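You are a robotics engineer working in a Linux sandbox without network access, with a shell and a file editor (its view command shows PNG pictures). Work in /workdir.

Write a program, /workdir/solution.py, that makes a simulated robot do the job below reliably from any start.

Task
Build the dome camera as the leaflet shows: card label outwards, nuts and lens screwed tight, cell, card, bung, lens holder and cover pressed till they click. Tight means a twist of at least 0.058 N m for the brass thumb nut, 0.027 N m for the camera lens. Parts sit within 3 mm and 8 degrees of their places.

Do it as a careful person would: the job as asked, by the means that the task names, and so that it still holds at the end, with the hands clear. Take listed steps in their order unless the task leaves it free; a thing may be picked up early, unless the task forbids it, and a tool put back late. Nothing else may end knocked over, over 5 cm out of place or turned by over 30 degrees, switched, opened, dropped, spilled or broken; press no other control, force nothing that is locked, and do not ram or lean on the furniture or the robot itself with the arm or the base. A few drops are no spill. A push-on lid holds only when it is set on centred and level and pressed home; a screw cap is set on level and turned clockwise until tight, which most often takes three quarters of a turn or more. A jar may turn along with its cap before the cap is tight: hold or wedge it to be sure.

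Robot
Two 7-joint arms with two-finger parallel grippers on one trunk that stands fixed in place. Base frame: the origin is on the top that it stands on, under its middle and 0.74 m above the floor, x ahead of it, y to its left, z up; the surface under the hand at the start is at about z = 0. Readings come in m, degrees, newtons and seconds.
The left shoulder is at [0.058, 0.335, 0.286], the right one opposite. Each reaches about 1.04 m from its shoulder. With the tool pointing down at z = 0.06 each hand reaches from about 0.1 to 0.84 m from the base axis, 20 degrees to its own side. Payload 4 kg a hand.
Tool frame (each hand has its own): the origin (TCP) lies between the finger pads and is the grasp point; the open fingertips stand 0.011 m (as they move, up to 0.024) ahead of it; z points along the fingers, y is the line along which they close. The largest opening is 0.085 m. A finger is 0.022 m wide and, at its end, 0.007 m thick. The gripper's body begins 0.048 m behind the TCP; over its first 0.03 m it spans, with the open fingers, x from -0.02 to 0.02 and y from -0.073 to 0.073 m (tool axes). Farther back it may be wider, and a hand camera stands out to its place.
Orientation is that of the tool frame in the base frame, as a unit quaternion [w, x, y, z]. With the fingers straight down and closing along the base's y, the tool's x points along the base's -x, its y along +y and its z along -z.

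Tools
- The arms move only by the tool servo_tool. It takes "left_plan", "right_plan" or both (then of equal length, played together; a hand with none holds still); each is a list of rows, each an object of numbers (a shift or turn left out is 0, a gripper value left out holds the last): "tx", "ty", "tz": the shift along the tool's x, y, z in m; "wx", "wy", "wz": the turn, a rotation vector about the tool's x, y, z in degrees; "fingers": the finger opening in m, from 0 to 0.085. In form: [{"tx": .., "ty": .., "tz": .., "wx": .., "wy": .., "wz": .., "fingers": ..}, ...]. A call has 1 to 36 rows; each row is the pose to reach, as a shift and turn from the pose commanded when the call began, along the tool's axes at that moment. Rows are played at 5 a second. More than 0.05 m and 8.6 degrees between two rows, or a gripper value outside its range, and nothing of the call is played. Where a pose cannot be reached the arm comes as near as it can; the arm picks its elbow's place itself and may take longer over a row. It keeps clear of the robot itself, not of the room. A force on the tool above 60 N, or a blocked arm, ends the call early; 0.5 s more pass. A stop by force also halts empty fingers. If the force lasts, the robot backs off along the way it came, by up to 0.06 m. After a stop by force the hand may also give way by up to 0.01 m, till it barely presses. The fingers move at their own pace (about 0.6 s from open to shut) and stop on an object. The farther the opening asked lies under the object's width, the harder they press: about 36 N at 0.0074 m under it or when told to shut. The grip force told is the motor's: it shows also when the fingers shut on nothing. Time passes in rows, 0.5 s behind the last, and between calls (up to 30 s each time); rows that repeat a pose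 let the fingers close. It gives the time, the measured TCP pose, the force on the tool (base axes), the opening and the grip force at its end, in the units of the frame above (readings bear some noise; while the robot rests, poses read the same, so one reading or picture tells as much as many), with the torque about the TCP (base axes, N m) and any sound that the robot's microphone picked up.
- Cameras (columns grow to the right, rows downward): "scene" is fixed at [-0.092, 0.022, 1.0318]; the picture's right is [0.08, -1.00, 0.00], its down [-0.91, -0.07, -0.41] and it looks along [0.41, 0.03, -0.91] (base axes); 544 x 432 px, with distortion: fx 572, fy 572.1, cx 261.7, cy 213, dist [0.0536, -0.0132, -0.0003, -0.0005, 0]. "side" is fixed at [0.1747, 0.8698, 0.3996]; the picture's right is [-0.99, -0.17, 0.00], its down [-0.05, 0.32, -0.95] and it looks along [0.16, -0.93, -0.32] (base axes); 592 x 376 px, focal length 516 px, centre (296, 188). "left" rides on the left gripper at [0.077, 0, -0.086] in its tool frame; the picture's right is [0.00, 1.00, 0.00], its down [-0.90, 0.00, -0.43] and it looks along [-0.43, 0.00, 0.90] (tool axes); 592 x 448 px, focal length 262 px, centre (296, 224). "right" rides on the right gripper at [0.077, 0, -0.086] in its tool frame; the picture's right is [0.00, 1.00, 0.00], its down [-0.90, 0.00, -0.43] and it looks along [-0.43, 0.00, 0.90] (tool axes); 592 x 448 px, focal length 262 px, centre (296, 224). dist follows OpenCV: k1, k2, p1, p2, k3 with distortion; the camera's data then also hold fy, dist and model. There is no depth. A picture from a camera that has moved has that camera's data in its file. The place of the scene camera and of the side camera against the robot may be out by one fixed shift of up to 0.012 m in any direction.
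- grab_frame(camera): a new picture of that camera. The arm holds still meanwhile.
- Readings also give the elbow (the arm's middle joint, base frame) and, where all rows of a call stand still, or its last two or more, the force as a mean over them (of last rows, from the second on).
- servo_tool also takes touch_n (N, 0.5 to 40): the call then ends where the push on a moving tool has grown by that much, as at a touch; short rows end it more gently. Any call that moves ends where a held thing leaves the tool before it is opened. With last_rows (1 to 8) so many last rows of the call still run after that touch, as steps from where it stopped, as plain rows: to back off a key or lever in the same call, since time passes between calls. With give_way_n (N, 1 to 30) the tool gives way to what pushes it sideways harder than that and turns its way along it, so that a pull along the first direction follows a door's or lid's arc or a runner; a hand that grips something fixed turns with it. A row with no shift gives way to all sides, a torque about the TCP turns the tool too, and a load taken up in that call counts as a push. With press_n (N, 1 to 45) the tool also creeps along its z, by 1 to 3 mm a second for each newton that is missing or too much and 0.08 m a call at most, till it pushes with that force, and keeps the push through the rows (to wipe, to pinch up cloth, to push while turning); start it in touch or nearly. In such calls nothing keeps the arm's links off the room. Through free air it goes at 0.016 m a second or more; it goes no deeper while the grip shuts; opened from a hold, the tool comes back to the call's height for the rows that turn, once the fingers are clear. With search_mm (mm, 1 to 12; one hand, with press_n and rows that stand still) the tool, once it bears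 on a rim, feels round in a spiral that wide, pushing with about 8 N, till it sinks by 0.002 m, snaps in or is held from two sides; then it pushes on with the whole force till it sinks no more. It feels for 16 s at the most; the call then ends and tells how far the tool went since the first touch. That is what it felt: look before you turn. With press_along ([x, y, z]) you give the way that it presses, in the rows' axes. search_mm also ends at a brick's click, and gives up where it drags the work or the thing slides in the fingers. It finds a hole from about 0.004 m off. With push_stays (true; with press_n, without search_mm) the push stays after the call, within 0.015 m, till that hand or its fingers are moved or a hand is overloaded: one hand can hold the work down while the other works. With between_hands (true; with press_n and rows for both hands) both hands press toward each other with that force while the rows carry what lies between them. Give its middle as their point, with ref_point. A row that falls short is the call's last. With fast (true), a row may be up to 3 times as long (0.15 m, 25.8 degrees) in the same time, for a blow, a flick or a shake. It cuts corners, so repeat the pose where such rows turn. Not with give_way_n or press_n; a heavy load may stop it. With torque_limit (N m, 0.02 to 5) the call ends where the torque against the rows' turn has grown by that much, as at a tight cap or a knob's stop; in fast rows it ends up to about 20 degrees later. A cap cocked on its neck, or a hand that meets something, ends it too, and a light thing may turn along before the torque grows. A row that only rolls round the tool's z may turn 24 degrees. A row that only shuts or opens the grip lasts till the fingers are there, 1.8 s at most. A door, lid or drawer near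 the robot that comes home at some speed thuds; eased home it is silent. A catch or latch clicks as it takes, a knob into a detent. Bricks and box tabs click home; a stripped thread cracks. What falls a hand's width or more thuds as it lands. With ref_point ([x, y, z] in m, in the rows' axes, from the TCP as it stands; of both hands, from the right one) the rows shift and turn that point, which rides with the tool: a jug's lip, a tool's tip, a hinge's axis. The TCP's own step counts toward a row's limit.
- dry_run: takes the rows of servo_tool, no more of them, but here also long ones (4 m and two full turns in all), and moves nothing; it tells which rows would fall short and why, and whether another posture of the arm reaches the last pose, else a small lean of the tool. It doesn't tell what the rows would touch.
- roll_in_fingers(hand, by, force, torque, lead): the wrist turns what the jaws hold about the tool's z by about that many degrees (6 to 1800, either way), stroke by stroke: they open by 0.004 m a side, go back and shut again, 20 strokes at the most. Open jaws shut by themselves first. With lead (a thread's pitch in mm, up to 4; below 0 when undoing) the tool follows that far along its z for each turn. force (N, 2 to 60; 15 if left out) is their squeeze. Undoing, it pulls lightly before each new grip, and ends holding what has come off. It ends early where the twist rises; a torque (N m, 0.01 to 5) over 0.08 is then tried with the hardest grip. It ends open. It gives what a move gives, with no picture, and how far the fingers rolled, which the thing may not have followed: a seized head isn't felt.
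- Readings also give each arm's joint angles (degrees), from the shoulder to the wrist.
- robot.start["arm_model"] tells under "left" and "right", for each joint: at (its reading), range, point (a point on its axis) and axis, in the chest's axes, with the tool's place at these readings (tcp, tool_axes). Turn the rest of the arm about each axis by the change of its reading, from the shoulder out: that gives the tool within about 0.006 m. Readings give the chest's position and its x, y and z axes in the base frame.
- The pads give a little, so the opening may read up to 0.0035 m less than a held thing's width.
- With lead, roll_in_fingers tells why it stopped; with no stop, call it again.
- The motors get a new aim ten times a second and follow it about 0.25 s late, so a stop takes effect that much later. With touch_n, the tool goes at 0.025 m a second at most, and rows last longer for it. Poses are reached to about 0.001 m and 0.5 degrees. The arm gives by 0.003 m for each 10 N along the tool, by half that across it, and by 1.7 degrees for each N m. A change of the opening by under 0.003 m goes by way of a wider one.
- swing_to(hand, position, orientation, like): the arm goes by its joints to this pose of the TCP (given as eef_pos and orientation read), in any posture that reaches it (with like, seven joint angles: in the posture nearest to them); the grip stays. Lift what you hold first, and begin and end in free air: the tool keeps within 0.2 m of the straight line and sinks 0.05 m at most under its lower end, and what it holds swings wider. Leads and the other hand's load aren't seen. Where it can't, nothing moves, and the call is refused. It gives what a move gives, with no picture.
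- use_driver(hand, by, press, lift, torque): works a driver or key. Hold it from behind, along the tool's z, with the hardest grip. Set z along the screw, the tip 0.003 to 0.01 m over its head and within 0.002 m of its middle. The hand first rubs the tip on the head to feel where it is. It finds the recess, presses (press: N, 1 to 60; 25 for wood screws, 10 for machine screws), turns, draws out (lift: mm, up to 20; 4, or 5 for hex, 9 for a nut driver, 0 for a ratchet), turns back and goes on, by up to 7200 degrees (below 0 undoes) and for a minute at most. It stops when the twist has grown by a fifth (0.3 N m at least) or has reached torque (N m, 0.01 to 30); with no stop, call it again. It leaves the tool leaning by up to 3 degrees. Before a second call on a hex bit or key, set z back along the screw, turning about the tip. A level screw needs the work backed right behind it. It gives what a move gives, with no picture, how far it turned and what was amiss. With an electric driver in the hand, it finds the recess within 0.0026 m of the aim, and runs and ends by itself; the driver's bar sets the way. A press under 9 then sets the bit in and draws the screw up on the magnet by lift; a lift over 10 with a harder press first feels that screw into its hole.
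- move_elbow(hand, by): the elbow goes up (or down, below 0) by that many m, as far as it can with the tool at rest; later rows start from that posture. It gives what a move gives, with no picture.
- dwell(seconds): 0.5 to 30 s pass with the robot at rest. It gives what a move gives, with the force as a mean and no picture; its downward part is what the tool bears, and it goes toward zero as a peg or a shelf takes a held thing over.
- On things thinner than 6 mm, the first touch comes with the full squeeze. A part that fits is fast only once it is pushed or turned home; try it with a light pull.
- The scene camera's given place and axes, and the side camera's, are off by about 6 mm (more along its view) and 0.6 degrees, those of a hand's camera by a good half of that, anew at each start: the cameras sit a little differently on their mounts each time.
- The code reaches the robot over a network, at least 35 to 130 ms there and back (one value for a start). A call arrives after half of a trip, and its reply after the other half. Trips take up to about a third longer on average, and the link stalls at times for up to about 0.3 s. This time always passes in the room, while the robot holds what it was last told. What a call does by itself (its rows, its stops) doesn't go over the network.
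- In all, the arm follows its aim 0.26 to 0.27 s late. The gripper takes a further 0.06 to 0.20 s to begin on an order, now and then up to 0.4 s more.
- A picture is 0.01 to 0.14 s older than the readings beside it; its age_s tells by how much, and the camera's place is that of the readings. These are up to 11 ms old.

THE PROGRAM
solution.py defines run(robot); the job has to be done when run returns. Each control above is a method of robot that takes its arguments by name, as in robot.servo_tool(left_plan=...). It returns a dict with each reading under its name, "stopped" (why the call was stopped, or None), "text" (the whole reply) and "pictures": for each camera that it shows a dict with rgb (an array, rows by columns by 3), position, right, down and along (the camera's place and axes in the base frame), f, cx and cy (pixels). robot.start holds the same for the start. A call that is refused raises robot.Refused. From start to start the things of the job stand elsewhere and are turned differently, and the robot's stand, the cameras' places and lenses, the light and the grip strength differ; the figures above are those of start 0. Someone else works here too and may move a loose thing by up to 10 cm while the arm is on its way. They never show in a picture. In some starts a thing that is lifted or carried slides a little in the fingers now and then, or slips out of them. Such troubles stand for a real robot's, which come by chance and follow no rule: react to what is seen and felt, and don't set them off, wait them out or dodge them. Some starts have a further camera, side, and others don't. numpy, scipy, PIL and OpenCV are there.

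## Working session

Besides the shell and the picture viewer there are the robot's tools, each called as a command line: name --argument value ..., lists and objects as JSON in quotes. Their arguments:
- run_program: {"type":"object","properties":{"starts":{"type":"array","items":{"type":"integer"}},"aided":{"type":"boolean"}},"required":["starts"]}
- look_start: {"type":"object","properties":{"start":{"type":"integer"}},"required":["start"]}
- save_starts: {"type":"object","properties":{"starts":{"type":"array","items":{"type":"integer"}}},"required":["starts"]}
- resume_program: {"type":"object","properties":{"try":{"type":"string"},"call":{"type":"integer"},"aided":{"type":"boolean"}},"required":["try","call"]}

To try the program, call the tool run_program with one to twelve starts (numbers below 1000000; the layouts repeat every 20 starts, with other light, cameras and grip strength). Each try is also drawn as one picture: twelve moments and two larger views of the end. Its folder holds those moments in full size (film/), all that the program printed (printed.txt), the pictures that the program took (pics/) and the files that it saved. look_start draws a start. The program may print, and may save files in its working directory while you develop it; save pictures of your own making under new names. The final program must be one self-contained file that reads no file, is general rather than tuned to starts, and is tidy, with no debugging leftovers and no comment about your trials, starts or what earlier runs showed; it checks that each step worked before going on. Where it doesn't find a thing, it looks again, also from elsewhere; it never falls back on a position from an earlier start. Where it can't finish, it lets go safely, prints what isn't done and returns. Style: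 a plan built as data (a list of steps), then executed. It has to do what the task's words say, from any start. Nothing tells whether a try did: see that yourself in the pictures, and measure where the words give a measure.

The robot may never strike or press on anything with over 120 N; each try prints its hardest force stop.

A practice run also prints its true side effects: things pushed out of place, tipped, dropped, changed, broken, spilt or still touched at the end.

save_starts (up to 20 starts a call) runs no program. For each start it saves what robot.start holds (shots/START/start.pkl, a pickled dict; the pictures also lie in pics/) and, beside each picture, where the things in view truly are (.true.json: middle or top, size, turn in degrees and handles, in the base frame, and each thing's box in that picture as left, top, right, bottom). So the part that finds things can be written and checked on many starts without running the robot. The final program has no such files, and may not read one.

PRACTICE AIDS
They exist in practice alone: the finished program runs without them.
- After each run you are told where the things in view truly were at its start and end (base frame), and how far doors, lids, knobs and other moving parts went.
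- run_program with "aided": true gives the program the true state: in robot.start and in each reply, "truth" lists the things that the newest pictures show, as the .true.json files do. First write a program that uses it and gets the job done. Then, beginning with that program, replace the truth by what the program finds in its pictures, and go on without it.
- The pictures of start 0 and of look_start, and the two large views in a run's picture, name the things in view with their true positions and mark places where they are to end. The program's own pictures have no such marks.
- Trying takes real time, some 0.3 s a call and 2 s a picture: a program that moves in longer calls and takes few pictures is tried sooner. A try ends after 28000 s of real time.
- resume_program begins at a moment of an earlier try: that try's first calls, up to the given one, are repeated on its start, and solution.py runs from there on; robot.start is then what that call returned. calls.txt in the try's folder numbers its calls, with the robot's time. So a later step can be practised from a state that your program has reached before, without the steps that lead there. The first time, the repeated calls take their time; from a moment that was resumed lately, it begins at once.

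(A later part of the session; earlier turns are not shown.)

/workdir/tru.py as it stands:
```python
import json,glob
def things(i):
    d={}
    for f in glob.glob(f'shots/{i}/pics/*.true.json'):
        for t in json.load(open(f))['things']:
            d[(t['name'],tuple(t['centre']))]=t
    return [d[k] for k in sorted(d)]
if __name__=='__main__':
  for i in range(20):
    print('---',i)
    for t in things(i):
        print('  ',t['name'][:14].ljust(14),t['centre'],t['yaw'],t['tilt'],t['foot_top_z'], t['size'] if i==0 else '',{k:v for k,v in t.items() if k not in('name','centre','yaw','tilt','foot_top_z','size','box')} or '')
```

```bash
cd /workdir; cat src/g_plan*
```

```text
# ---------------------------------------------------------------- choosing a grasp

APPROACH, LIFT = 0.06, 0.02
TO_PICK, TO_SQUEEZE_IN, TO_RELEASE = 0.012, 0.006, 0.003
HANDOVER_Z = 0.075
DRAG = 0.025


@dataclass
class Grip:
    """How a kind of part is held.

    In mm: its width between the pads, the band of its height on which they can bear, the heights over its foot that
    the fingertips may have, the best first, and their offset along its x. In degrees: the turn after which it fits its
    place again, and the yaws and leans that the hand may take.
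    """
    width: float
    band: tuple
    tips: tuple
    symmetry: int = 15
    yaws: tuple = (0,)
    leans: tuple = (0,)
    offset: float = 0.0

    @property
    def spins(self):
        return [Pose(np.zeros(3), turn(Z * yaw)) for yaw in range(0, 360, self.symmetry)]


GRIPS = {
    CELL: Grip(14, (0, 25), (14, 18)),
    CAPSULE: Grip(13, (0, 24), (12, 17)),
    BUNG: Grip(18.8, (9, 19), (11, 14)),
    CARD: Grip(2.1, (0, 32), (20, 24), 360, (90, -90), tuple(range(-50, 51, 10))),
    BLUE_BOARD: Grip(56, (0, 1.6), (-3, -1), 360, (90, -90, 0, 180)),
    GREEN_BOARD: Grip(56, (0, 1.6), (-3, -1), 360, (90, -90, 0, 180)),
    SPACER: Grip(12, (0, 12), (4, 8)),
    NUT: Grip(13.8, (0, 10), (4.7,)),
    HOLDER: Grip(20, (0, 12), (5.5, 8), 90),
    RING: Grip(50, (0, 5), (-1, 1), 360, tuple(range(0, 360, 15))),
    LENS: Grip(20, (7, 20.5), (10, 14)),
    COLLAR: Grip(30.6, (0, 18), (6, 12)),
    COVER: Grip(55.5, (55, 65), (54,)),
}
# A board that lies flat is too thin to be taken by its edges, so it is taken by its tallest fitting.
FITTING_GRIPS = {
    BLUE_BOARD: Grip(14, (1.6, 11), (4,), 360, (90, -90)),
    GREEN_BOARD: Grip(24.6, (1.6, 5.6), (2.2,), 360, (0, 180), offset=-14.5),
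}


@dataclass(eq=False)
class Hold:
    """The tool's pose in a part's frame and the width between its pads, with a cost.

    For a thin part that lies flat the fingertips scrape along the ground. On the mat the part is let go at the tilt.
    """
    pose: Pose
    width: float
    cost: float
    scrapes: bool = False
    tilt: float = 0.0

    def drop(self, kind):
        """How far the part has to fall when it is let go, as the fingertips stand out below it."""
        up, tips = turn(Y * self.tilt)[2], self.pose.place(fingertips(self.width))
        return max(0, (kind.corners @ up).min() - (tips @ up).min() + 0.001)


@dataclass
class Move:
    """A way to carry a part to a goal in the base's frame: its seat, a spot for staging, or where a relay takes it on."""
    hand: Hand
    part: Part
    grasp: Pose
    hold: Hold
    spare: float
    goal: Pose
    staging: bool = False
    relay: "Move" = None


def visit(pose):
    """The way down to a pose and off again."""
    lifted = pose.shifted(Z * LIFT)
    return [pose.backed(APPROACH / 2), pose, lifted, lifted.backed(APPROACH / 2), lifted.backed(APPROACH)]


@lru_cache(maxsize=None)
def fingertips(*openings):
    """Points round the ends of the pads at these openings."""
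    rim = mm(*[(x, 0, 0) for x in (-11, -4, 4, 11)], *product((-11, 11), [0], (-4, -8, -12, -16)))
    return np.vstack([rim + Y * side * (opening / 2 + thick) + Z * tip_reach(opening)
                      for opening, side, thick in product(openings, (1, -1), (0, 0.007))])


def plain_holds(grip):
    """The holds of an upright part from above."""
    return [Hold(Pose(mm(grip.offset, 0, tips), tool_axes(yaw, lean)).backed(tip_reach(grip.width * MM)), grip.width * MM,
                 abs(lean) / 4 + 10 * rank, grip.band[1] - tips < 3.5)
            for (rank, tips), yaw, lean in product(enumerate(grip.tips), grip.yaws, grip.leans)]


def edge_holds():
    """The holds of the card by its long edges, from either face, which leave its upper end free."""
    width, half = 2 * CARD.radius, CARD.pieces[0].half[0]
    return [Hold(Pose(Z * 0.007 + X * face * (tips * MM - half), turn(Y * face * 90) @ tool_axes(yaw)).backed(tip_reach(width)),
                 width, 10 * rank, tips > 0)
            for (rank, tips), face, yaw in product(enumerate((-3, -1, 0.6)), (1, -1), (0, 180))]


def slanted_holds(kind, pitch, tilt):
    """The holds at that pitch in the part's frame from which it can be let go at the tilt, the best first."""
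    grip, axes, holds = GRIPS[kind], tool_axes(0, pitch), []
    line, tip = np.linspace(*grip.band, 21)[:, None] * Z * MM, tip_reach(grip.width * MM)
    for across, depth in product(np.arange(-13.5, 14, 1.5), np.arange(-3, 12, 1.0)):
        pose = Pose(line.mean(axis=0) - axes @ (mm(across, 0, -depth) + Z * tip), axes)
        x, _, z = pose.local(line).T
        bearing = np.ptp(grip.band) * np.mean((np.abs(x) < 0.010) & (z < tip - 0.001))
        if bearing >= min(2, 0.9 * np.ptp(grip.band)):
            hold = Hold(pose, grip.width * MM, tilt ** 2 / 400 + abs(pitch - tilt) / 25 + abs(across) / 50 + 25 / bearing, tilt=tilt)
            drop = hold.drop(kind)
            holds += [replace(hold, cost=hold.cost + drop / MM)] * int(drop < 0.0055)
    return sorted(holds, key=lambda hold: hold.cost)


class Planner:
    """Chooses the hand and the grasp for a part, and a new one after a grasp that went wrong."""

    def __init__(self, hands, bench):
        self.hands, self.bench, self.spoilt = hands, bench, []

    def ranked(self, hands, options, part, width, spare):
        """The options (cost, tool pose, details) that a hand can take without touching anything, the best first."""
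        solids, barred = self.bench.everything(part) + [hand.column for hand in self.hands], set()
        shape = np.vstack([hand_points(width), hand_points(width + spare)])
        margins = np.clip((-0.02 - shape[:, 2]) * 0.15, 0, 0.008)
        queue = [(cost + hand.effort(pose) / 8 + self.doubt(hand, pose), index, False, hand, pose, details)
                 for index, (hand, (cost, pose, details)) in enumerate(product(hands, options))]
        heapify(queue)
        while queue:
            cost, index, measured, hand, pose, details = heappop(queue)
            place = (hand, *np.round(pose.at / 0.03), *np.round(pose.axes, 1).ravel())
            if place in barred:
                continue
            if not measured:
                gap = min(clearance(solids, pose.place(shape) + Z * rise, margins, below=0.0003) for rise in (0, LIFT))
                if gap > 0.0003:
                    heappush(queue, (cost + 10 * max(0, 1 - gap / 0.006) ** 2, index, True, hand, pose, details))
                continue
            if hand.can_reach(pose.backed(APPROACH), width + spare, visit(pose), part):
                yield hand, pose, details
            barred.add(place)

    def doubt(self, hand, pose):
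        return 4 * sum(move.hand is hand and np.linalg.norm(move.grasp.at - pose.at) < 0.02
                       and np.linalg.norm(rotvec_of(move.grasp.axes.T @ pose.axes)) < 35 for move in self.spoilt)

    def moves(self, hands, part, picks, spare, goals_for):
        """The moves, best first, that join one of the picks (cost, tool pose, hold) to one of its goals (cost, pose)."""
        tried = set()
        for hand, grasp, hold in self.ranked(hands, picks, part, picks[0][2].width, spare) if picks else ():
            if (hand, hold) not in tried:
                tried.add((hand, hold))
                places = [(cost, self.bench.base @ goal @ hold.pose, goal) for cost, goal in goals_for(hand, hold)]
                places = [(cost + abs(wrap(pose.yaw - grasp.yaw)) / 120, pose, goal) for cost, pose, goal in places]
                for _, _, goal in self.ranked([hand], places, part, hold.width, TO_RELEASE):
                    yield Move(hand, part, grasp, hold, spare, goal)

    def choose(self, part, seat, may_stage):
        """The next move for a part, or None: to its seat if possible, and with the fingers well open if possible."""
        for spare in (TO_PICK, TO_SQUEEZE_IN):
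            steady = part.pose.tilt < 5 or part.kind is CARD
            move = self.to_seat(self.hands, part, plain_holds(GRIPS[part.kind]), seat, spare) if steady else None
            if move is None and may_stage and part.kind is CARD:
                move = self.to_other_hand(part, seat, spare)
            elif move is None and may_stage:
                move = self.to_stand(part, spare) if part.kind in FITTING_GRIPS else self.to_mat(part, spare)
            if move:
                return move
        return None

    def to_seat(self, hands, part, holds, seat, spare):
        """A move that takes the part straight to its seat in one of these holds, or None."""
        spins = GRIPS[part.kind].spins
        picks = [(hold, part.pose @ spin @ hold.pose) for hold in holds for spin in spins]
        picks = [(hold.cost + (180 - pose.tilt) / 4, pose, hold) for hold, pose in picks]
        return next(self.moves(hands, part, picks, spare, lambda hand, hold: [(0, seat @ spin) for spin in spins]), None)

    def to_other_hand(self, part, seat, spare):
        """A move that holds the card up by its edges, so that the other hand can take it by its faces; or None."""
        picks = [(hold.cost, part.pose @ hold.pose, hold) for hold in edge_holds()]
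        spots, pinches = self.free_spots(part), [hold for hold in plain_holds(GRIPS[CARD]) if hold.cost < 3]

        def goals_for(hand, hold):
            normal = unit(-Z - Y * hand.side) * hold.pose.axes[0, 2]
            top = unit(Z - Y * hand.side)
            return [(cost + 10 * abs(spot[1]) + abs(yaw) / 30,
                     self.bench.base.inverse() @ Pose(np.r_[spot[:2], HANDOVER_Z], turn(Z * yaw) @ np.c_[normal, np.cross(top, normal), top]))
                    for cost, spot in spots for yaw in (0, 30, -30)]

        for move in islice(self.moves(self.hands, part, [pick for pick in picks if pick[1].tilt > 120], spare, goals_for), 30):
            move.relay = self.to_seat([move.hand.other], Part(CARD, self.bench.base @ move.goal), pinches, seat, TO_PICK)
            if move.relay:
                return move
        return None

    def to_stand(self, part, spare):
        """A move that lays a board back on its stand, held by its edges or else by a fitting; or None."""
        home = self.bench.base.inverse() @ self.bench.home(part.kind)
        goals = [(abs(yaw) / 30, home @ Pose(np.zeros(3), turn(Z * yaw))) for yaw in (0, 90, -90, 180)]
        for grip in (GRIPS[part.kind], FITTING_GRIPS[part.kind]):
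            picks = [(hold.cost, part.pose @ hold.pose, hold) for hold in plain_holds(grip)]
            for move in self.moves(self.hands, part, picks, spare, lambda hand, hold: goals):
                return replace(move, staging=True)
        return None

    def to_mat(self, part, spare):
        """A move that stands the part up on a free spot of the mat, or else lays it down there; or None.

        A stubby part may be let go at a tilt, from which it rights itself.
        """
        kind, grip = part.kind, GRIPS[part.kind]
        tips = fingertips(grip.width * MM + spare, grip.width * MM)
        near = [solid for solid in self.bench.everything(part) if solid.distance(part.middle[None])[0] < kind.radius + 0.04]
        steady = 0.45 * np.degrees(np.arctan(kind.pieces[0].half[0] / (kind.height / 2)))
        tilts = [0] + [tilt for tilt in (10, -10, 20, -20, 90, -90) if part.pose.tilt > 45 and not steady < abs(tilt) < 90]
        sides = [part.pose @ spin @ Pose(np.zeros(3), turn(Z * yaw)) for spin in grip.spins for yaw in grip.yaws]
        picks = []
        for pitch in range(-180, 180, 10):
            fingers = tool_axes(0, pitch)[:, 2]
            spun = [pose for pose in sides if pose.axes[2] @ fingers < -0.55 and abs(pose.axes[2, 1]) < 0.52]
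            for holds in (slanted_holds(kind, pitch, tilt) for tilt in tilts if spun and -55 <= pitch - tilt <= 42):
                points = np.reshape([hold.pose.place(tips) for hold in holds], (-1, 3))
                for pose in spun:
                    gaps = np.min([solid.distance(pose.place(points)) for solid in near + [TABLE]], axis=0).reshape(-1, len(tips))
                    slant = 12 * abs(pose.axes[2, 1]) + 4 * (1 + pose.axes[2] @ fingers)
                    picks += [(holds[i].cost + slant, pose @ holds[i].pose, holds[i]) for i in np.flatnonzero(gaps.min(axis=1) > 0.001)[:6]]
        spots = self.free_spots(part)

        def goals_for(hand, hold):
            floor = MAT_Z + hold.drop(kind)
            return [(cost, self.bench.base.inverse() @ resting(kind, turn(Z * yaw) @ turn(Y * hold.tilt), spot, floor).pose)
                    for cost, spot in spots for yaw in range(0, 360, 30)]

        return next((replace(move, staging=True) for move in self.moves(self.hands, part, picks, spare, goals_for)), None)

    def to_drag(self, part):
        """A hand, its pose with the shut fingertips over the part, and the shift that draws the part best into the open."""
        solids = [solid for solid in self.bench.everything(part) if solid.bounds[1][2] > part.middle[2] - 0.006]
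        corners, shape = part.pose.place(part.kind.corners), hand_points(0)
        top = np.r_[part.middle[:2], corners[:, 2].max() + 0.002]
        options = [(abs(lean) / 10, Pose(top, tool_axes(yaw, lean)).backed(tip_reach(0) + abs(lean) * 0.0002), None)
                   for yaw in range(0, 360, 30) for lean in (0, 25, -25)]

        def openness(shift):
            return sum(clearance(solids, np.array([part.middle + shift * share]), part.kind.radius + 0.01) for share in (0.5, 1, 2))

        for hand, pose, _ in self.ranked(self.hands, options, part, 0, 0):
            for shift in sorted(circle(12) * DRAG, key=openness, reverse=True)[:4]:
                if clearance(solids, pose.shifted(shift - Z * 0.002).place(shape), below=0) > 0:
                    return hand, pose, shift
        raise Trouble("no hand can get at it")

    def free_spots(self, part):
        """Places on the mat with room for a hand round the part, each with a cost that grows away from the base."""
        bench = self.bench
        standing = [solid for solid in bench.everything(part) if solid.bounds[1][2] > MAT_Z + 0.002]
        grid = mm(*product(range(-80, 141, 30), range(-330, 331, 30), [12]))
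        return [(10 * np.linalg.norm(offset), bench.mat.place(offset)) for offset in grid
                if clearance(standing, bench.mat.place(offset)[None], max(1.4 * part.kind.radius + 0.01, 0.036)) > 0]
```

```bash
cd /workdir; cat src/h_build* | head -420
```

```text
# ---------------------------------------------------------------- building

CARRY_Z = 0.05
ARM_GIVE = 0.00015


@dataclass
class Step:
    """A part goes to its place on the base (mm).

    The heights (mm) are those of its foot: where it meets its socket, where a light push leaves it, and where it ends.
    It is left lying, pressed till it clicks, or screwed on a thread of some pitch (mm) till the twist (N m) is reached.
    The fingertips can press on it at the opening of its rim (mm).
    """
    kind: Kind
    place: tuple
    mouth: float
    rest: float
    height: float
    clicks: bool = False
    pitch: float = 0.0
    twist: float = 0.0
    rim: float = 0.0

    @property
    def seat(self):
        return Pose(mm(*self.place, self.height))


class Builder:
    """Carries out the steps."""

    def __init__(self, robot):
        self.link, self.bench = Link(robot), Bench()
        self.hands = left, right = [Hand(self.link, name, self.bench) for name in ("left", "right")]
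        left.other, right.other = right, left
        self.finder, self.planner = Finder(self.hands, self.bench), Planner(self.hands, self.bench)
        self.done, self.move = [], None

    def do(self, step):
        """Carries out one step. After a mishap the part is looked for and taken up anew."""
        self.link.latched &= not step.clicks
        self.link.since = self.link.reading["time"]
        for _ in range(12):
            if self.link.overdue:
                break
            part, self.move = self.finder.locate(step.kind), None
            try:
                seat = self.attempt(step, part)
            except Trouble as trouble:
                print(f"Trying the {step.kind.name} again: {trouble}.")
                part.score, seat = min(part.score, FAIR), None
                self.recover(self.move)
            if seat:
                self.bench.fit(Part(step.kind, seat))
                self.done.append(step)
                return self.relatch()
        raise Trouble(f"the {step.kind.name} does not go into its place")

    def attempt(self, step, part):
        """One go at a step. Gives the seat that the part has taken, or None if it was only brought into a handier place."""
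        seat = self.seated(part, step)
        if seat and not step.twist:
            if step.clicks:
                self.push(step, (12, 20, 30, 40))
            return seat
        move = self.planner.choose(part, step.seat, may_stage=not seat)
        if move is None and (seat or flat_distance(part.middle, self.bench.base.at) < BASE.radius):
            raise Trouble("no hand can take hold of it")
        if move is None:
            return self.drag(part)
        self.take(move)
        if not seat:
            self.lift(move.hand)
            if move.staging:
                return self.set_down(move.hand, self.bench.base @ move.goal)
            move = self.hand_over(move) if move.relay else move
            self.insert(move.hand, step, move.goal)
        self.fasten(move, step)
        if not (seat or step.clicks):
            self.finder.confirm(move.hand, Part(step.kind, move.goal))
        return move.goal

    def seated(self, part, step):
        """The seat in which the part already is, in the base's frame, or None."""
        pose = self.bench.base.inverse() @ part.pose
        seat = min((step.seat @ spin for spin in GRIPS[part.kind].spins), key=lambda seat: abs(wrap(seat.yaw - pose.yaw)))
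        square = part.kind.period < 90 or abs(wrap(seat.yaw - pose.yaw)) < 6
        return seat if square and pose.tilt < 7 and flat_distance(pose.at, seat.at) < 0.0025 and pose.at[2] < (step.rest + 3) * MM else None

    def drag(self, part):
        """Draws a part that no hand can take hold of into the open, under the fingertips."""
        hand, pose, shift = self.planner.to_drag(part)
        hand.go(pose.backed(APPROACH), 0, visit(pose))
        hand.move(pose)
        hand.servo([pose.shifted(-Z * depth) for depth in np.arange(0.002, part.kind.height + part.kind.radius, 0.002)[:20]], touch_n=1.5)
        hand.servo([hand.aim.shifted(shift * share) for share in np.linspace(0.1, 1, 10)], touch_n=6)
        hand.move(hand.aim.shifted(Z * APPROACH))
        self.bench.loose.remove(part)
        self.finder.search(np.array([part.middle + shift / 2]))

    def take(self, move):
        """Takes hold of the part."""
        self.move, hand, part, width = move, move.hand, move.part, move.hold.width
        opening, grasp = min(WIDE, width + move.spare), move.grasp
        hand.go(grasp.backed(APPROACH), opening, visit(grasp))
        above = tip_reach(opening) + 0.006 - grasp.local(part.pose.place(part.kind.corners))[:, 2].min()
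        hand.move(grasp.backed(above), opening)
        if part.kind is not COVER and width > 0.005:
            grasp = grasp.shifted(self.finder.shift_of(part, hand.look()))
        hand.settle(grasp.backed(above))
        if hand.servo(between(hand.aim, grasp), touch_n=4)["stopped"] and np.linalg.norm(hand.pose.at - grasp.at) > 0.003:
            self.bench.feel_mat(hand.pose.place(fingertips(opening)))
            raise Trouble("the fingers met something")
        hand.settle(grasp)
        closed = self.close_on(hand, part, move.hold)
        if abs(hand.opening - width) > min(0.004, width / 2):
            self.bench.empty_grasps.append(part)
            raise Trouble("it is not between the fingers")
        self.bench.loose = [other for other in self.bench.loose if other is not part]
        hand.width = hand.opening
        hand.load = Part(part.kind, move.hold.pose.inverse().shifted(closed.local(grasp.at) * [1, 0, 1]))

    def close_on(self, hand, part, hold):
        """Closes the fingers, along the ground if the part is thin. Gives the pose in which they met it.

        After they have ridden over a thin part, they bear down, and squeeze but lightly till it is off the ground.
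        """
        misses = sum(other.kind is part.kind for other in self.bench.empty_grasps)
        if hold.scrapes:
            hand.grip(hold.width + 0.004)
            hand.servo([hand.aim.backed(-depth * MM) for depth in (0.5, 1, 1.5, 2)], touch_n=1.5)
        if not (hold.scrapes and misses):
            hand.grip(0)
            return hand.pose
        force = 5 if misses % 2 else 12
        self.press(hand, force)
        hand.servo([hand.aim] * 3, hold.width - 0.0012, press_n=force)
        closed = hand.pose
        hand.move(hand.aim.backed(0.008))
        hand.grip(hold.width - 0.0052)
        return closed

    def check_load(self, hand):
        if not hand.holds():
            raise Trouble("it slipped out of the fingers")

    def untwist(self, hand):
        """Yaws the hand till the held part no longer twists it, so that the part does not jam in a slot."""
        for _ in range(6):
            twist = hand.read("torque")[2]
            if abs(twist) < 0.07:
                break
            hand.move(Pose(hand.aim.at, turn(Z * np.sign(twist)) @ hand.aim.axes))
            hand.rest()

    def lift(self, hand, rise=LIFT):
        """Draws the held part straight up, and then back till it is clear of what lies about."""
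        self.untwist(hand)
        raised = hand.pose.shifted(Z * rise)
        hand.servo(between(hand.aim, raised), touch_n=12)
        self.check_load(hand)
        if hand.pose.at[2] < raised.at[2] - 0.005:
            raise Trouble("it is stuck")
        lowest = hand.pose.place(hand.shape(hand.opening))[:, 2].min()
        hand.move(hand.aim.backed(np.clip((lowest - CARRY_Z) / hand.aim.axes[2, 2], 0.005, APPROACH)))

    def bring(self, hand, goal, rise):
        """Carries the held part to that far above its goal."""
        last = goal @ hand.load.pose.inverse()
        hand.go(last.shifted(Z * rise), onward=visit(last))
        self.check_load(hand)

    def hand_over(self, move):
        """Passes the held part to the other hand. Gives the move with which that hand goes on."""
        giver, relay = move.hand, move.relay
        self.bring(giver, relay.part.pose, 0)
        giver.settle(giver.aim)
        self.take(relay)
        giver.load = None
        giver.grip(move.hold.width + TO_PICK)
        giver.move(giver.aim.backed(APPROACH))
        self.check_load(relay.hand)
        return relay

    def lower(self, hand, goal, start):
        """Lowers the held part from that far above its goal till it bears on something."""
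        last = goal @ hand.load.pose.inverse()
        hand.settle(last.shifted(Z * start), 0.0003)
        hand.servo([last.shifted(Z * rise) for rise in np.linspace(start, -0.004, int(start / 0.002) + 3)[1:]], touch_n=3)
        self.check_load(hand)

    def press(self, hand, force, rows=8, **options):
        """Presses straight down, and gives way to any load from the side."""
        side = hand.read("wrist_force") * [1, 1, 0]
        eased = hand.aim.shifted(side * ARM_GIVE * (np.linalg.norm(side) > 3 and not options))
        return hand.servo([eased] * rows, press_n=force, press_along=(-hand.aim.axes[2]).tolist(), **options)

    def insert(self, hand, step, goal):
        """Brings the held part to its socket and feels it in."""
        top = max(solid.bounds[1][2] for solid in self.bench.built())
        self.bring(hand, self.bench.base @ goal, top + 0.011 - goal.at[2])
        self.finder.follow_base(hand)
        self.lower(hand, self.bench.base @ goal, (step.mouth + 5 - step.height) * MM)
        if hand.foot < (step.mouth - 2) * MM:
            self.press(hand, 6, 6)
        sank = False
        for search in (3, 5):
            self.check_load(hand)
            if hand.foot < (step.rest + (5 if sank else 2)) * MM or step.clicks and self.link.latched:
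                return
            sank = "sank" in str(self.press(hand, 6, 5, search_mm=search)["stopped"]) and hand.foot < (step.mouth - 2) * MM
        self.check_load(hand)
        if hand.foot > (step.mouth - 2 if step.clicks else min(step.mouth - 2, step.rest + 5)) * MM:
            raise Trouble("it does not find its socket")

    def release(self, hand, spare):
        """Takes the weight off, lets go and withdraws. Gives the part as it was left."""
        self.press(hand, 1, 6)
        part, hand.load = Part(hand.load.kind, hand.pose @ hand.load.pose, SURE, True), None
        hand.grip(hand.width + spare + 0.007 * (part.kind is COVER) + 0.0006)
        hand.move(hand.aim.backed(APPROACH))
        return part

    def set_down(self, hand, goal):
        """Sets the held part down on the mat, or where it came from."""
        self.bring(hand, goal, 0.04)
        self.lower(hand, goal, 0.02)
        if hand.foot > goal.at[2] + 0.004:
            self.press(hand, 6, 5, search_mm=3)
        self.bench.note(self.release(hand, TO_SQUEEZE_IN))

    def recover(self, move):
        """After a mishap: a part still held goes back, the hands come clear, and a part that fell is looked for."""
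        if move is None:
            return
        self.planner.spoilt.append(move)
        hand, trail = move.hand, np.linspace(move.grasp.at, move.hand.pose.at, 8)
        with suppress(Trouble):
            if hand.holds():
                self.lift(hand, max(0.01, 0.075 - hand.foot))
                self.set_down(hand, self.bench.home(CARD) if move.part.pose.at[2] > 0.06 else move.grasp @ move.hold.pose.inverse())
        self.let_go(hand)
        self.let_go(hand.other)
        self.finder.search(trail)

    def let_go(self, hand):
        """Lowers what is held onto whatever is under it, and brings the open hand up clear."""
        with suppress(Trouble):
            if hand.holds():
                hand.servo(between(hand.aim, hand.aim.shifted(-Z * hand.foot)), touch_n=3)
                self.bench.note(self.release(hand, TO_RELEASE))
        hand.load = None
        with suppress(Trouble):
            if hand.pose.at[2] < EXITS[0][0] - 0.02:
                hand.grip(hand.opening + TO_RELEASE * (hand.read("finger_force") > 5))
                hand.move(hand.aim.backed(APPROACH))

    def fasten(self, move, step):
        """Makes the held part fast in its seat and lets go."""
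        hand = move.hand
        self.bench.feel_base((hand.pose @ hand.load.pose).at - self.bench.base.axes @ move.goal.at)
        seat = self.bench.base @ move.goal
        self.bench.note(Part(step.kind, seat, SURE, True))
        if step.twist:
            return self.screw(hand, step, (seat @ move.hold.pose).at)
        for force in (8, 13, 18) * step.clicks:
            if not self.link.latched:
                self.press(hand, force)
        self.release(hand, TO_RELEASE)
        if step.clicks and not self.link.latched:
            raise Trouble("it needs a harder push than the grip bears")

    def screw(self, hand, step, last):
        """Turns the part on its thread till it is tight, with the hand kept on the way to its last place.

        A stop that comes early has to come twice.
        """
        self.press(hand, 2, 6)
        opening, hand.load, travel = hand.opening + 0.008, None, step.rest - step.height
        expected, rolled, stops, why = 360 * travel / step.pitch, 0, 0, ""
        while stops <= (rolled < 0.85 * expected) and rolled < 2 * expected + 720 and "nothing" not in why:
            if hand.opening > opening - 0.004:
                rise = np.clip(hand.aim.at[2] - last[2], 0, travel * MM * max(0, 1 - rolled / (1.2 * expected)))
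                hand.settle(Pose(last + Z * rise, tool_axes(hand.aim.yaw)))
            reply = self.link.call("roll_in_fingers", hand=hand.name, by=720, force=20, torque=step.twist, lead=step.pitch)
            hand.aim, why = hand.pose, str(reply["stopped"])
            rolled += max(reply.get("fingers rolled", 0), 45)
            stops = stops + 1 if "twist" in why else 0
        hand.grip(opening)
        hand.move(hand.aim.backed(APPROACH))
        if not stops:
            raise Trouble("it does not come tight")

    def push(self, step, forces):
        """Presses on the step's part with the fingertips, ever harder, till a catch has snapped."""
        opening, top = step.rim * MM, self.bench.base.place(mm(*step.place, step.rest) + Z * step.kind.height)
        options = [(0, Pose(top + Z * 0.003, tool_axes(yaw)).backed(tip_reach(opening)), None) for yaw in range(0, 360, 15)]
        for hand, pose, _ in islice(self.planner.ranked(self.hands, options, None, opening, 0), int(not self.link.latched)):
            hand.go(pose.backed(APPROACH), opening, visit(pose))
            hand.settle(pose.backed(0.003))
            hand.servo([pose.backed(-depth * MM) for depth in range(-1, 11, 2)], touch_n=2)
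            for force in forces:
                if not self.link.latched:
                    self.press(hand, force)
            self.press(hand, 1, 6)
            hand.move(hand.aim.backed(APPROACH))
        if not self.link.latched:
            raise Trouble("it does not click")

    def relatch(self):
        """If a catch has sprung open under later parts, it is pressed home again through the uppermost that can pass it on."""
        for _ in range(2):
            with suppress(Trouble):
                return self.push(next(step for step in reversed(self.done) if not step.twist), (3, 8, 15))
        print(f"A catch under the {self.done[-1].kind.name} has sprung open and does not click again.")

    def withdraw(self):
        for hand in self.hands:
            self.let_go(hand)
        for hand in self.hands:
            with suppress(Trouble):
                hand.park()


PLAN = [
    Step(CELL, SOCKETS[CELL], 24, 15, 14, clicks=True),
    Step(CAPSULE, SOCKETS[CAPSULE], 23.5, 14, 14),
    Step(BUNG, SOCKETS[BUNG], 23.5, 18.5, 16.3, clicks=True),
    Step(CARD, (-46.6, 0), 29, 16, 16, clicks=True),
    Step(BLUE_BOARD, (0, 0), 43, 20, 20),
    *(Step(SPACER, stud, 43, 21.7, 21.7) for stud in STUDS),
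    Step(GREEN_BOARD, (0, 0), 43, 33.6, 33.6),
    *(Step(NUT, stud, 43, 39.2, 35.2, pitch=0.8, twist=0.12) for stud in STUDS),
    Step(HOLDER, (0, 0), 39.2, 35.2, 35.2, clicks=True),
    Step(RING, (0, 0), 55.2, 47.3, 47.3, rim=36),
    Step(LENS, (0, 0), 54, 50.3, 48.2, pitch=0.5, twist=0.07),
    Step(COLLAR, (0, 0), 69.2, 53, 53, rim=22),
    Step(COVER, (0, 0), 22.5, 15.3, 14, clicks=True),
]


def run(robot):
    builder = Builder(robot)
    try:
        builder.finder.survey()
        for step in PLAN:
            builder.do(step)
        print("The dome camera is built.")
    except Exception as trouble:
        print(f"Stopped, because {trouble}. Not fitted: {', '.join(step.kind.name for step in PLAN[len(builder.done):])}.")
    builder.withdraw()
```

```bash
cd /workdir; cat dev/t9.py; cat dev/fake.py; cat build
```

```text
from fake import *
import fake
fake.Finder=Oracle;Hand.look=lambda *a:None
def why(s,joints,solids,shape):
    if joints is None: return 'noik'
    if s.slack(joints)<2.5: return 'lim j%d'%(np.minimum(joints-s.limits[:,0],s.limits[:,1]-joints).argmin()+1)
    c,r=s.balls(joints)
    for q in solids:
        if clearance([q],c[14:],r[14:])<.004: return 'link %s'%q.pose.at.round(2)
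    if clearance([s.column],c[36:],r[36:])<.004: return 'wristcol'
    for q in solids+[s.column]:
        if clearance([q],s.forward(joints)[0].place(shape))<.004: return 'hand %s'%q.pose.at.round(2)
of=Arm.room;ot=Arm.travel;W=[]
def fits(s,j,so,sh):
    r=of(s,j,so,sh)
    if r<.004 and W and W[0]: W.append(why(s,j,so,sh))
    return r
def travel(s,goal,fingers=None,onward=()):
    try: ot(s,goal,fingers,onward)
    except Trouble as e:
        if 'no clear' in str(e):
            W[:]=[1]
            try: ot(s,goal,fingers,onward)
            except Trouble: pass
            from collections import Counter
            print('from',s.aim.at,round(s.aim.yaw),s.joints.round(),'to',goal.at,round(goal.yaw),'tilt',round(180-goal.tilt),'other',s.other.pose.at,Counter(W[1:]).most_common(7));W[:]=[]
        raise
Arm.room=fits;Arm.travel=travel
for i in sys.argv[1:]:
    f=Fake(int(i));Oracle.fake=f;print('===',i);f.say=lambda *a:print(*a) if '!!' in a[0] or 'SET' in a[0] or 'GRIP' in a[0] and (a[-2]!='tool tilt 0' or a[-1]!='part tilt 0') else None;t0=time.time();run(f);print('cpu',round(time.time()-t0),'sim',round(f.t),flush=True)
import sys,glob,pickle,os,time,traceback
os.environ['OMP_NUM_THREADS']=os.environ['OPENBLAS_NUM_THREADS']='1'
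os.chdir('/workdir');sys.path.insert(0,'/workdir')
for f in sorted(glob.glob('/workdir/src/*.py')): exec(compile(open(f).read(),f,'exec'),globals())
cv2.setNumThreads(1);np.set_printoptions(precision=4,suppress=True,linewidth=170)
from tru import things
SHORT={'clock cell':CELL,'drying capsule':CAPSULE,'cable hole bung':BUNG,'memory card':CARD,'blue circuit board':BLUE_BOARD,'board spacer':SPACER,'green sensor board':GREEN_BOARD,'brass thumb nut':NUT,'lens holder':HOLDER,'night lamp ring':RING,'camera lens':LENS,'lens collar':COLLAR,'dome cover':COVER}
def colour(p):
    if p=='table': return np.array([55,90,125.])
    if not p or p=='mat': return np.array([125,125,125.])
    v,r,b=PAINTS[p][0];c=np.exp([r,0,b]);return c/c.max()*133*np.exp(v)-8
def render(cam,solids):
    u,v=np.meshgrid(np.arange(592)-295.5,np.arange(448)-223.5);D=np.dstack([u/262.5,v/262.5,np.ones_like(u)]).astype(np.float32)
    zb=np.full(u.shape,9.,np.float32);im=np.zeros(u.shape+(3,),np.float32)+90
    for s in solids:
        c=cam.local(s.corners()*1.0)
        if c[:,2].max()<.01: continue
        x0,y0,x1,y1=0,0,592,448
        if c[:,2].min()>.01:
            px=c[:,:2]/c[:,2:]*262.5+[296,224];m=2+.04*np.ptp(px,axis=0).max();x0,y0=np.clip(px.min(0)-m,0,[592,448]).astype(int);x1,y1=np.clip(px.max(0)+m,0,[592,448]).astype(int)
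            if x1<=x0 or y1<=y0: continue
        o=s.pose.local(cam.at).astype(np.float32);d=D[y0:y1,x0:x1]@(cam.axes.T@s.pose.axes).astype(np.float32)+np.float32(1e-9);h=s.half.astype(np.float32)
        a,b=(-h-o)/d,(h-o)/d;lo,hi=np.minimum(a,b),np.maximum(a,b)
        def cyl(r):
            A=d[...,0]**2+d[...,1]**2;B=d[...,0]*o[0]+d[...,1]*o[1];q=B*B-A*(o[0]**2+o[1]**2-r*r);w=np.sqrt(np.maximum(q,0));return np.where(q>0,(-B-w)/A,9),np.where(q>0,(-B+w)/A,-9)
        if s.round:
            c0,c1=cyl(h[0]);t0,t1=np.maximum(c0,lo[...,2]),np.minimum(c1,hi[...,2]);up=np.where(c0<lo[...,2],abs(s.pose.axes[2,2]),.6*(1-abs(s.pose.axes[2,2])))
            if s.bore: b0,b1=cyl(s.bore);i=(t0>b0)&(t0<b1);t0=np.where(i,b1,t0);up=np.where(i,-.5,up)
        else: t0,t1=lo.max(2),hi.min(2);up=np.abs(s.pose.axes[2])[lo.argmax(2)]
        hit=(t0<t1)&(t0>.01)&(t0<zb[y0:y1,x0:x1]);zb[y0:y1,x0:x1][hit]=t0[hit];im[y0:y1,x0:x1][hit]=colour(s.paint)*np.exp(.6*(up[hit,None]-1))
    return np.clip(cv2.GaussianBlur(im,(0,0),.7)+np.random.randn(448,592,3).astype(np.float32)*1.5,0,255).astype(np.uint8)
class Fake:
    class Refused(Exception): pass
    def __init__(s,i,mishaps=()):
        s.start=pickle.load(open(f'shots/{i}/start.pkl','rb'));s.t=0;s.pics=0;s.mishaps=list(mishaps);s.rng=np.random.default_rng(i);s.verbose=False;s.hits=set()
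        l=Link(s);s.A={h:Arm(l,h,list) for h in('left','right')};s.j={h:a.joints for h,a in s.A.items()};s.cmd={h:a.pose for h,a in s.A.items()};s.op={h:.085 for h in s.A};s.held={h:None for h in s.A}
        T=things(i);r=[t for t in T if t['name'].startswith('night')][0]['centre'];s.B=Bench();s.B.set_base(Pose(np.array([r[0]-.01,r[1]+.135,0])));b=s.b=s.B.base.at;s.parts=[]
        for t in T:
            k=SHORT.get(t['name'])
            if k is None or k in HOMES: continue
            c=np.array(t['centre']);rel=c-b-mm(35,0,0);out=0 if abs(rel[0])/.15>abs(rel[1])/.38 else 1;yaw=heading(np.eye(3)[out]*np.sign(rel[out]))+s.rng.uniform(-15,15)
            ax=turn(Z*yaw)@turn(Y*t['tilt'])@turn(Z*(t['yaw']-yaw if k is HOLDER else 0));z=t['foot_top_z'][0];s.parts.append(resting(k,ax,c,0.008 if z>.006 else 0))
        s.parts+=[Part(k,Pose(b+mm(*h))) for k,h in HOMES.items()]
        if not any(p.kind is COVER for p in s.parts): s.parts.append(Part(COVER,Pose(b+mm(*((175,-312) if i in(3,10,13,19) else (100,-295)),8))))
        for k in SCATTERED:
            while sum(p.kind is k for p in s.parts)<k.count: print('  (made up',k.name,')');s.parts.append(Part(k,Pose(b+mm(-90,-330+25*len(s.parts)%200,8))))
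        s.done=[];s.start=dict(s.start,**s.reply())
    def pose(s,h): return s.A[h].forward(s.j[h])[0]
    def reply(s,**k):
        r=dict(stopped=None,text='',time=s.t,**{} );r.update(k)
        for h in s.A:
            p=s.pose(h);r.update({h+'_eef_pos':p.at.tolist(),h+'_orientation':np.roll(Rotation.from_matrix(p.axes).as_quat(),1).tolist(),h+'_opening':s.op[h],h+'_joint angles':s.j[h].tolist(),h+'_wrist_force':[0,0,0],h+'_torque':[0,0,0],h+'_finger_force':0})
        return r
    def say(s,*a): print('  t%4.0f'%s.t,*a,flush=True)
    def step_of(s,p):
        return next((st for st in PLAN if st.kind is p.kind and flat_distance(p.pose.at,s.b+st.seat.at)<.004),None)
    def support(s,p):
        st=s.step_of(p)
        if st: return p.pose.at[2]-st.rest*MM
        if s.B.at_home(p): return p.pose.at[2]-HOMES[p.kind][2]*MM
        return p.pose.place(p.kind.corners)[:,2].min()-s.B.floors(p.kind,p.middle)[0]
    def to(s,h,pose):
        j=s.A[h].solve(pose,s.j[h])
        if j is None or np.any(np.abs(j)>[175,126,175,145,175,117,175]): s.say('!! IK FAIL',h,pose.at,s.j[h].round(),j);return False
        s.j[h]=j;s.carry(h);return True
    def carry(s,h):
        if s.held[h]: s.held[h][0].pose=s.pose(h)@s.held[h][1]
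        own=s.held[h][0] if s.held[h] else None;pts=s.pose(h).place(hand_points(s.op[h])[::2]);o='left' if h=='right' else 'right'
        for name,sol in [('fixture',s.B.everything()),('other arm',s.A[o].body(s.j[o]))]+[(p.kind.name,p.solids()) for p in s.parts if p is not own]:
            g=clearance(sol,pts)
            if g<-.0008 and not(name=='card' and s.held[o]) and (name,int(s.t/10)) not in s.hits: s.hits.add((name,int(s.t/10)));s.say('!! HIT',h,name,round(g*1e3,1),s.pose(h).at)
    def fingers(s,h,w):
        o='left' if h=='right' else 'right'
        if s.held[h] and w>s.op[h]:
            p=s.held[h][0];s.held[h]=None;gap=s.support(p);st=s.step_of(p)
            if s.held[o]: s.say('HANDED',p.middle-s.b)
            elif st: e=p.pose.at-s.b-st.seat.at;p.pose=Pose(s.b+st.seat.at,p.pose.axes);s.done.append(p);s.say('FIT',p.kind.name,h,'err',(e*1e3).round(1),'yaw %.0f tilt %.0f'%(wrap(p.pose.yaw),p.pose.tilt))
            else:
                s.say('SET',p.kind.name,'tilt %.0f drop %.1f'%(p.pose.tilt,gap*1e3),'tool tilt %.0f'%(180-s.pose(h).tilt),(p.middle-s.b))
                if not s.B.at_home(p): p.pose=resting(p.kind,turn(Z*p.pose.yaw) if p.pose.tilt<25 else p.pose.axes,p.middle,s.B.floors(p.kind,p.middle)[0]).pose
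        if s.held[h]: return
        if w<s.op[h]:
            for p,g in [(p,G[p.kind]) for G in (GRIPS,FITTING_GRIPS) for p in s.parts if p.kind in G]:
                q=s.pose(h).local(p.pose.place(np.linspace(*g.band,21)[:,None]*Z*MM+X*g.offset*MM));gw=g.width*MM
                if p.kind is CARD and abs(p.pose.axes[:,1]@s.pose(h).axes[:,1])>.7: gw=.024
                inside=(np.abs(q[:,0])<.011)&(np.abs(q[:,1])<s.op[h]/2)&(q[:,2]<tip_reach(gw))&(q[:,2]>-.02)
                if inside.any() and w<gw<s.op[h]:
                    rel=s.pose(h).inverse()@p.pose;s.say('GRIP',p.kind.name,h,'bear %.1f'%(inside.mean()*np.ptp(g.band)),'dy %.1f'%(q[10,1]*1e3),'tool tilt %.0f'%(180-s.pose(h).tilt),'part tilt %.0f'%p.pose.tilt);rel.at[1]-=q[10,1];s.held[h]=p,rel;w=gw;break
        s.op[h]=w;s.carry(h)
    def servo_tool(s,left_plan=None,right_plan=None,touch_n=None,press_n=None,search_mm=None,press_along=None,torque_limit=None,give_way_n=None):
        h='left' if left_plan is not None else 'right';rows=left_plan if left_plan is not None else right_plan;c=s.cmd[h];out={}
        if not 1<=len(rows)<=36: raise s.Refused('rows %d'%len(rows))
        P=[c@Pose(np.array([r[k] for k in ROW_KEYS[:3]]),turn([r[k] for k in ROW_KEYS[3:]])) for r in rows]
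        for a,b in zip([c]+P,P):
            if np.linalg.norm(a.at-b.at)>.05 or np.linalg.norm(rotvec_of(a.axes.T@b.axes))>8.6: raise s.Refused('too long')
        s.t+=.6
        for a,b,r in zip([c]+P,P,rows):
            s.t+=max(.2,np.linalg.norm(a.at-b.at)/.025*bool(touch_n))
            if 'fingers' in r: s.fingers(h,r['fingers'])
            if touch_n==1.5 and b.place(hand_points(s.op[h]))[:,2].min()<s.B.floors(NUT,b.at)[0]: out['stopped']='touch';break
            if s.held[h] and touch_n and b.at[2]<a.at[2]:
                gap=s.support(Part(s.held[h][0].kind,b@s.held[h][1]))
                gap=min(gap,b.place(hand_points(s.op[h]))[:,2].min()-.008) if s.held[h][0].kind not in HOMES and not s.step_of(s.held[h][0]) and s.B.floors(NUT,b.at)[0]>0 else gap
                if gap<0: b=b.shifted(-Z*gap);out['stopped']='touch'
            if not s.to(h,b): s.cmd[h]=s.pose(h);return s.reply()
            s.cmd[h]=b
            if out: break
            if s.held[h] and b.at[2]>a.at[2] and s.mishaps and s.mishaps[0]==('slip',s.held[h][0].kind.name):
                s.mishaps.pop(0);p=s.held[h][0];s.held[h]=None;s.op[h]=0.;pt=p.middle+mm(12,9,0);pt=s.free(p) if p.kind not in SCATTERED else pt;p.pose=resting(p.kind,turn(Z*s.rng.uniform(0,360))@turn(Y*90*(not p.kind.large)*s.rng.choice([1,-1])),pt,s.B.floors(p.kind,pt)[0]).pose;s.say('~~ slips',p.kind.name);out['stopped']='the held thing left the tool';break
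        if s.mishaps and s.mishaps[0][0]=='move':
            for p in s.parts:
                if p.kind.name==s.mishaps[0][1] and p not in s.done and flat_distance(p.middle,s.pose(h).at)<.01 and s.pose(h).at[2]<.075:
                    s.mishaps.pop(0)
                    for _ in range(99):
                        pt=p.middle+turn(Z*s.rng.uniform(0,360))@X*.07
                        if clearance([q for o in s.parts for q in o.solids()]+[q for q in s.B.everything() if q.bounds[1][2]>.009],pt[None],.025)>0: break
                    p.pose=resting(p.kind,p.pose.axes,pt,s.B.floors(p.kind,pt)[0]).pose;s.say('~~ moved',p.kind.name);break
        if press_n and s.held[h]:
            st=s.step_of(s.held[h][0])
            if st and st.clicks and press_n>5: out['heard']='snap'
        return s.reply(**out)
    def free(s,p):
        for r in np.linspace(.03,.2,400):
            pt=p.middle*[1,1,0]+turn(Z*s.rng.uniform(0,360))@X*r+Z*.012
            if clearance([q for o in s.parts if o is not p for q in o.solids()]+[q for q in s.B.everything() if q.bounds[1][2]>.009],pt[None],p.kind.radius*1.4+.015)>0: return pt
    def swing_to(s,hand,position,orientation,like):
        j=np.array(like);j0=s.j[hand];s.t+=np.abs(j-j0).max()/20+1
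        for q in np.linspace(j0,j,10): s.j[hand]=q;s.carry(hand)
        s.cmd[hand]=s.pose(hand);return s.reply()
    def dwell(s,seconds): s.t+=seconds;return s.reply()
    def roll_in_fingers(s,hand,by,force,torque,lead):
        s.t+=190;w=s.op[hand];s.to(hand,s.pose(hand).shifted(-Z*(.004 if lead>.6 else .0021)));s.cmd[hand]=s.pose(hand);s.fingers(hand,w+.008);return s.reply(stopped='the twist at the wrist rose to the torque asked for',**{'fingers rolled':2000})
    def grab_frame(s,camera):
        s.pics+=1;cam=s.pose(camera)@Pose(CAMERA_AT,turn(rotvec_of(CAMERA_AXES)));fx=[replace(q,paint='table' if i==0 else 'white' if i in(1,2,6) else 'mat') for i,q in enumerate(s.B.fixtures)]
        sol=fx[:3]+fx[5:]+s.B.built()+[replace(q,paint=q.paint or ('white' if q.half[0]>.03 else 'slate' if q.half[0]>.01 else 'metal')) for p in s.parts for q in p.solids()]+[replace(q,paint='black').moved(s.pose(camera)) for q in hand_blocks(s.op[camera])[:6]]
        s.last=render(cam,sol);return dict(text='',pictures={camera:dict(rgb=s.last,position=cam.at,right=cam.axes[:,0],down=cam.axes[:,1],along=cam.axes[:,2],f=262.5,cx=296.,cy=224.)})
class Oracle(Finder):
    def survey(s):
        b=s.bench;f=s.fake;b.set_base(Pose(f.b));b.loose=[Part(p.kind,p.pose,.6) for p in f.parts]
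        for hand in s.hands: hand.splay=np.degrees(np.arcsin(np.clip((f.b[1]*hand.side+0.065)/0.28,0,0.85)))
        for hand in s.hands: hand.park()
    def locate(s,kind):
        s.bench.loose=[Part(p.kind,p.pose,.6) for p in s.fake.parts if p not in s.fake.done]
        return min((p for p in s.bench.loose if p.kind is kind),key=lambda p:p.pose.tilt)
    def follow_base(s,*a): pass
    def shift_of(s,*a): return np.zeros(3)
    def confirm(s,*a): pass
    def search(s,*a): pass
if __name__=='__main__':
    mode=sys.argv[1];mis=[tuple(a.split(':')) for a in sys.argv[2:] if ':' in a]
    if mode=='plan': Finder=Oracle;Hand.look=lambda *a:None
    for i in [int(a) for a in sys.argv[2:] if ':' not in a]:
        f=Fake(i,mis);Oracle.fake=f;t0=time.time();print('=== layout',i,f.b,flush=True)
        try: run(f)
        except Exception: traceback.print_exc(file=sys.stdout)
        print('--- done',len(f.done),'sim %.0f cpu %.0f pics %d'%(f.t,time.time()-t0,f.pics),flush=True)
#!/bin/bash
# usage: build [dev files...]
cd /workdir; cat src/*.py "$@" > solution.py; python -m py_compile solution.py && wc -l solution.py
```

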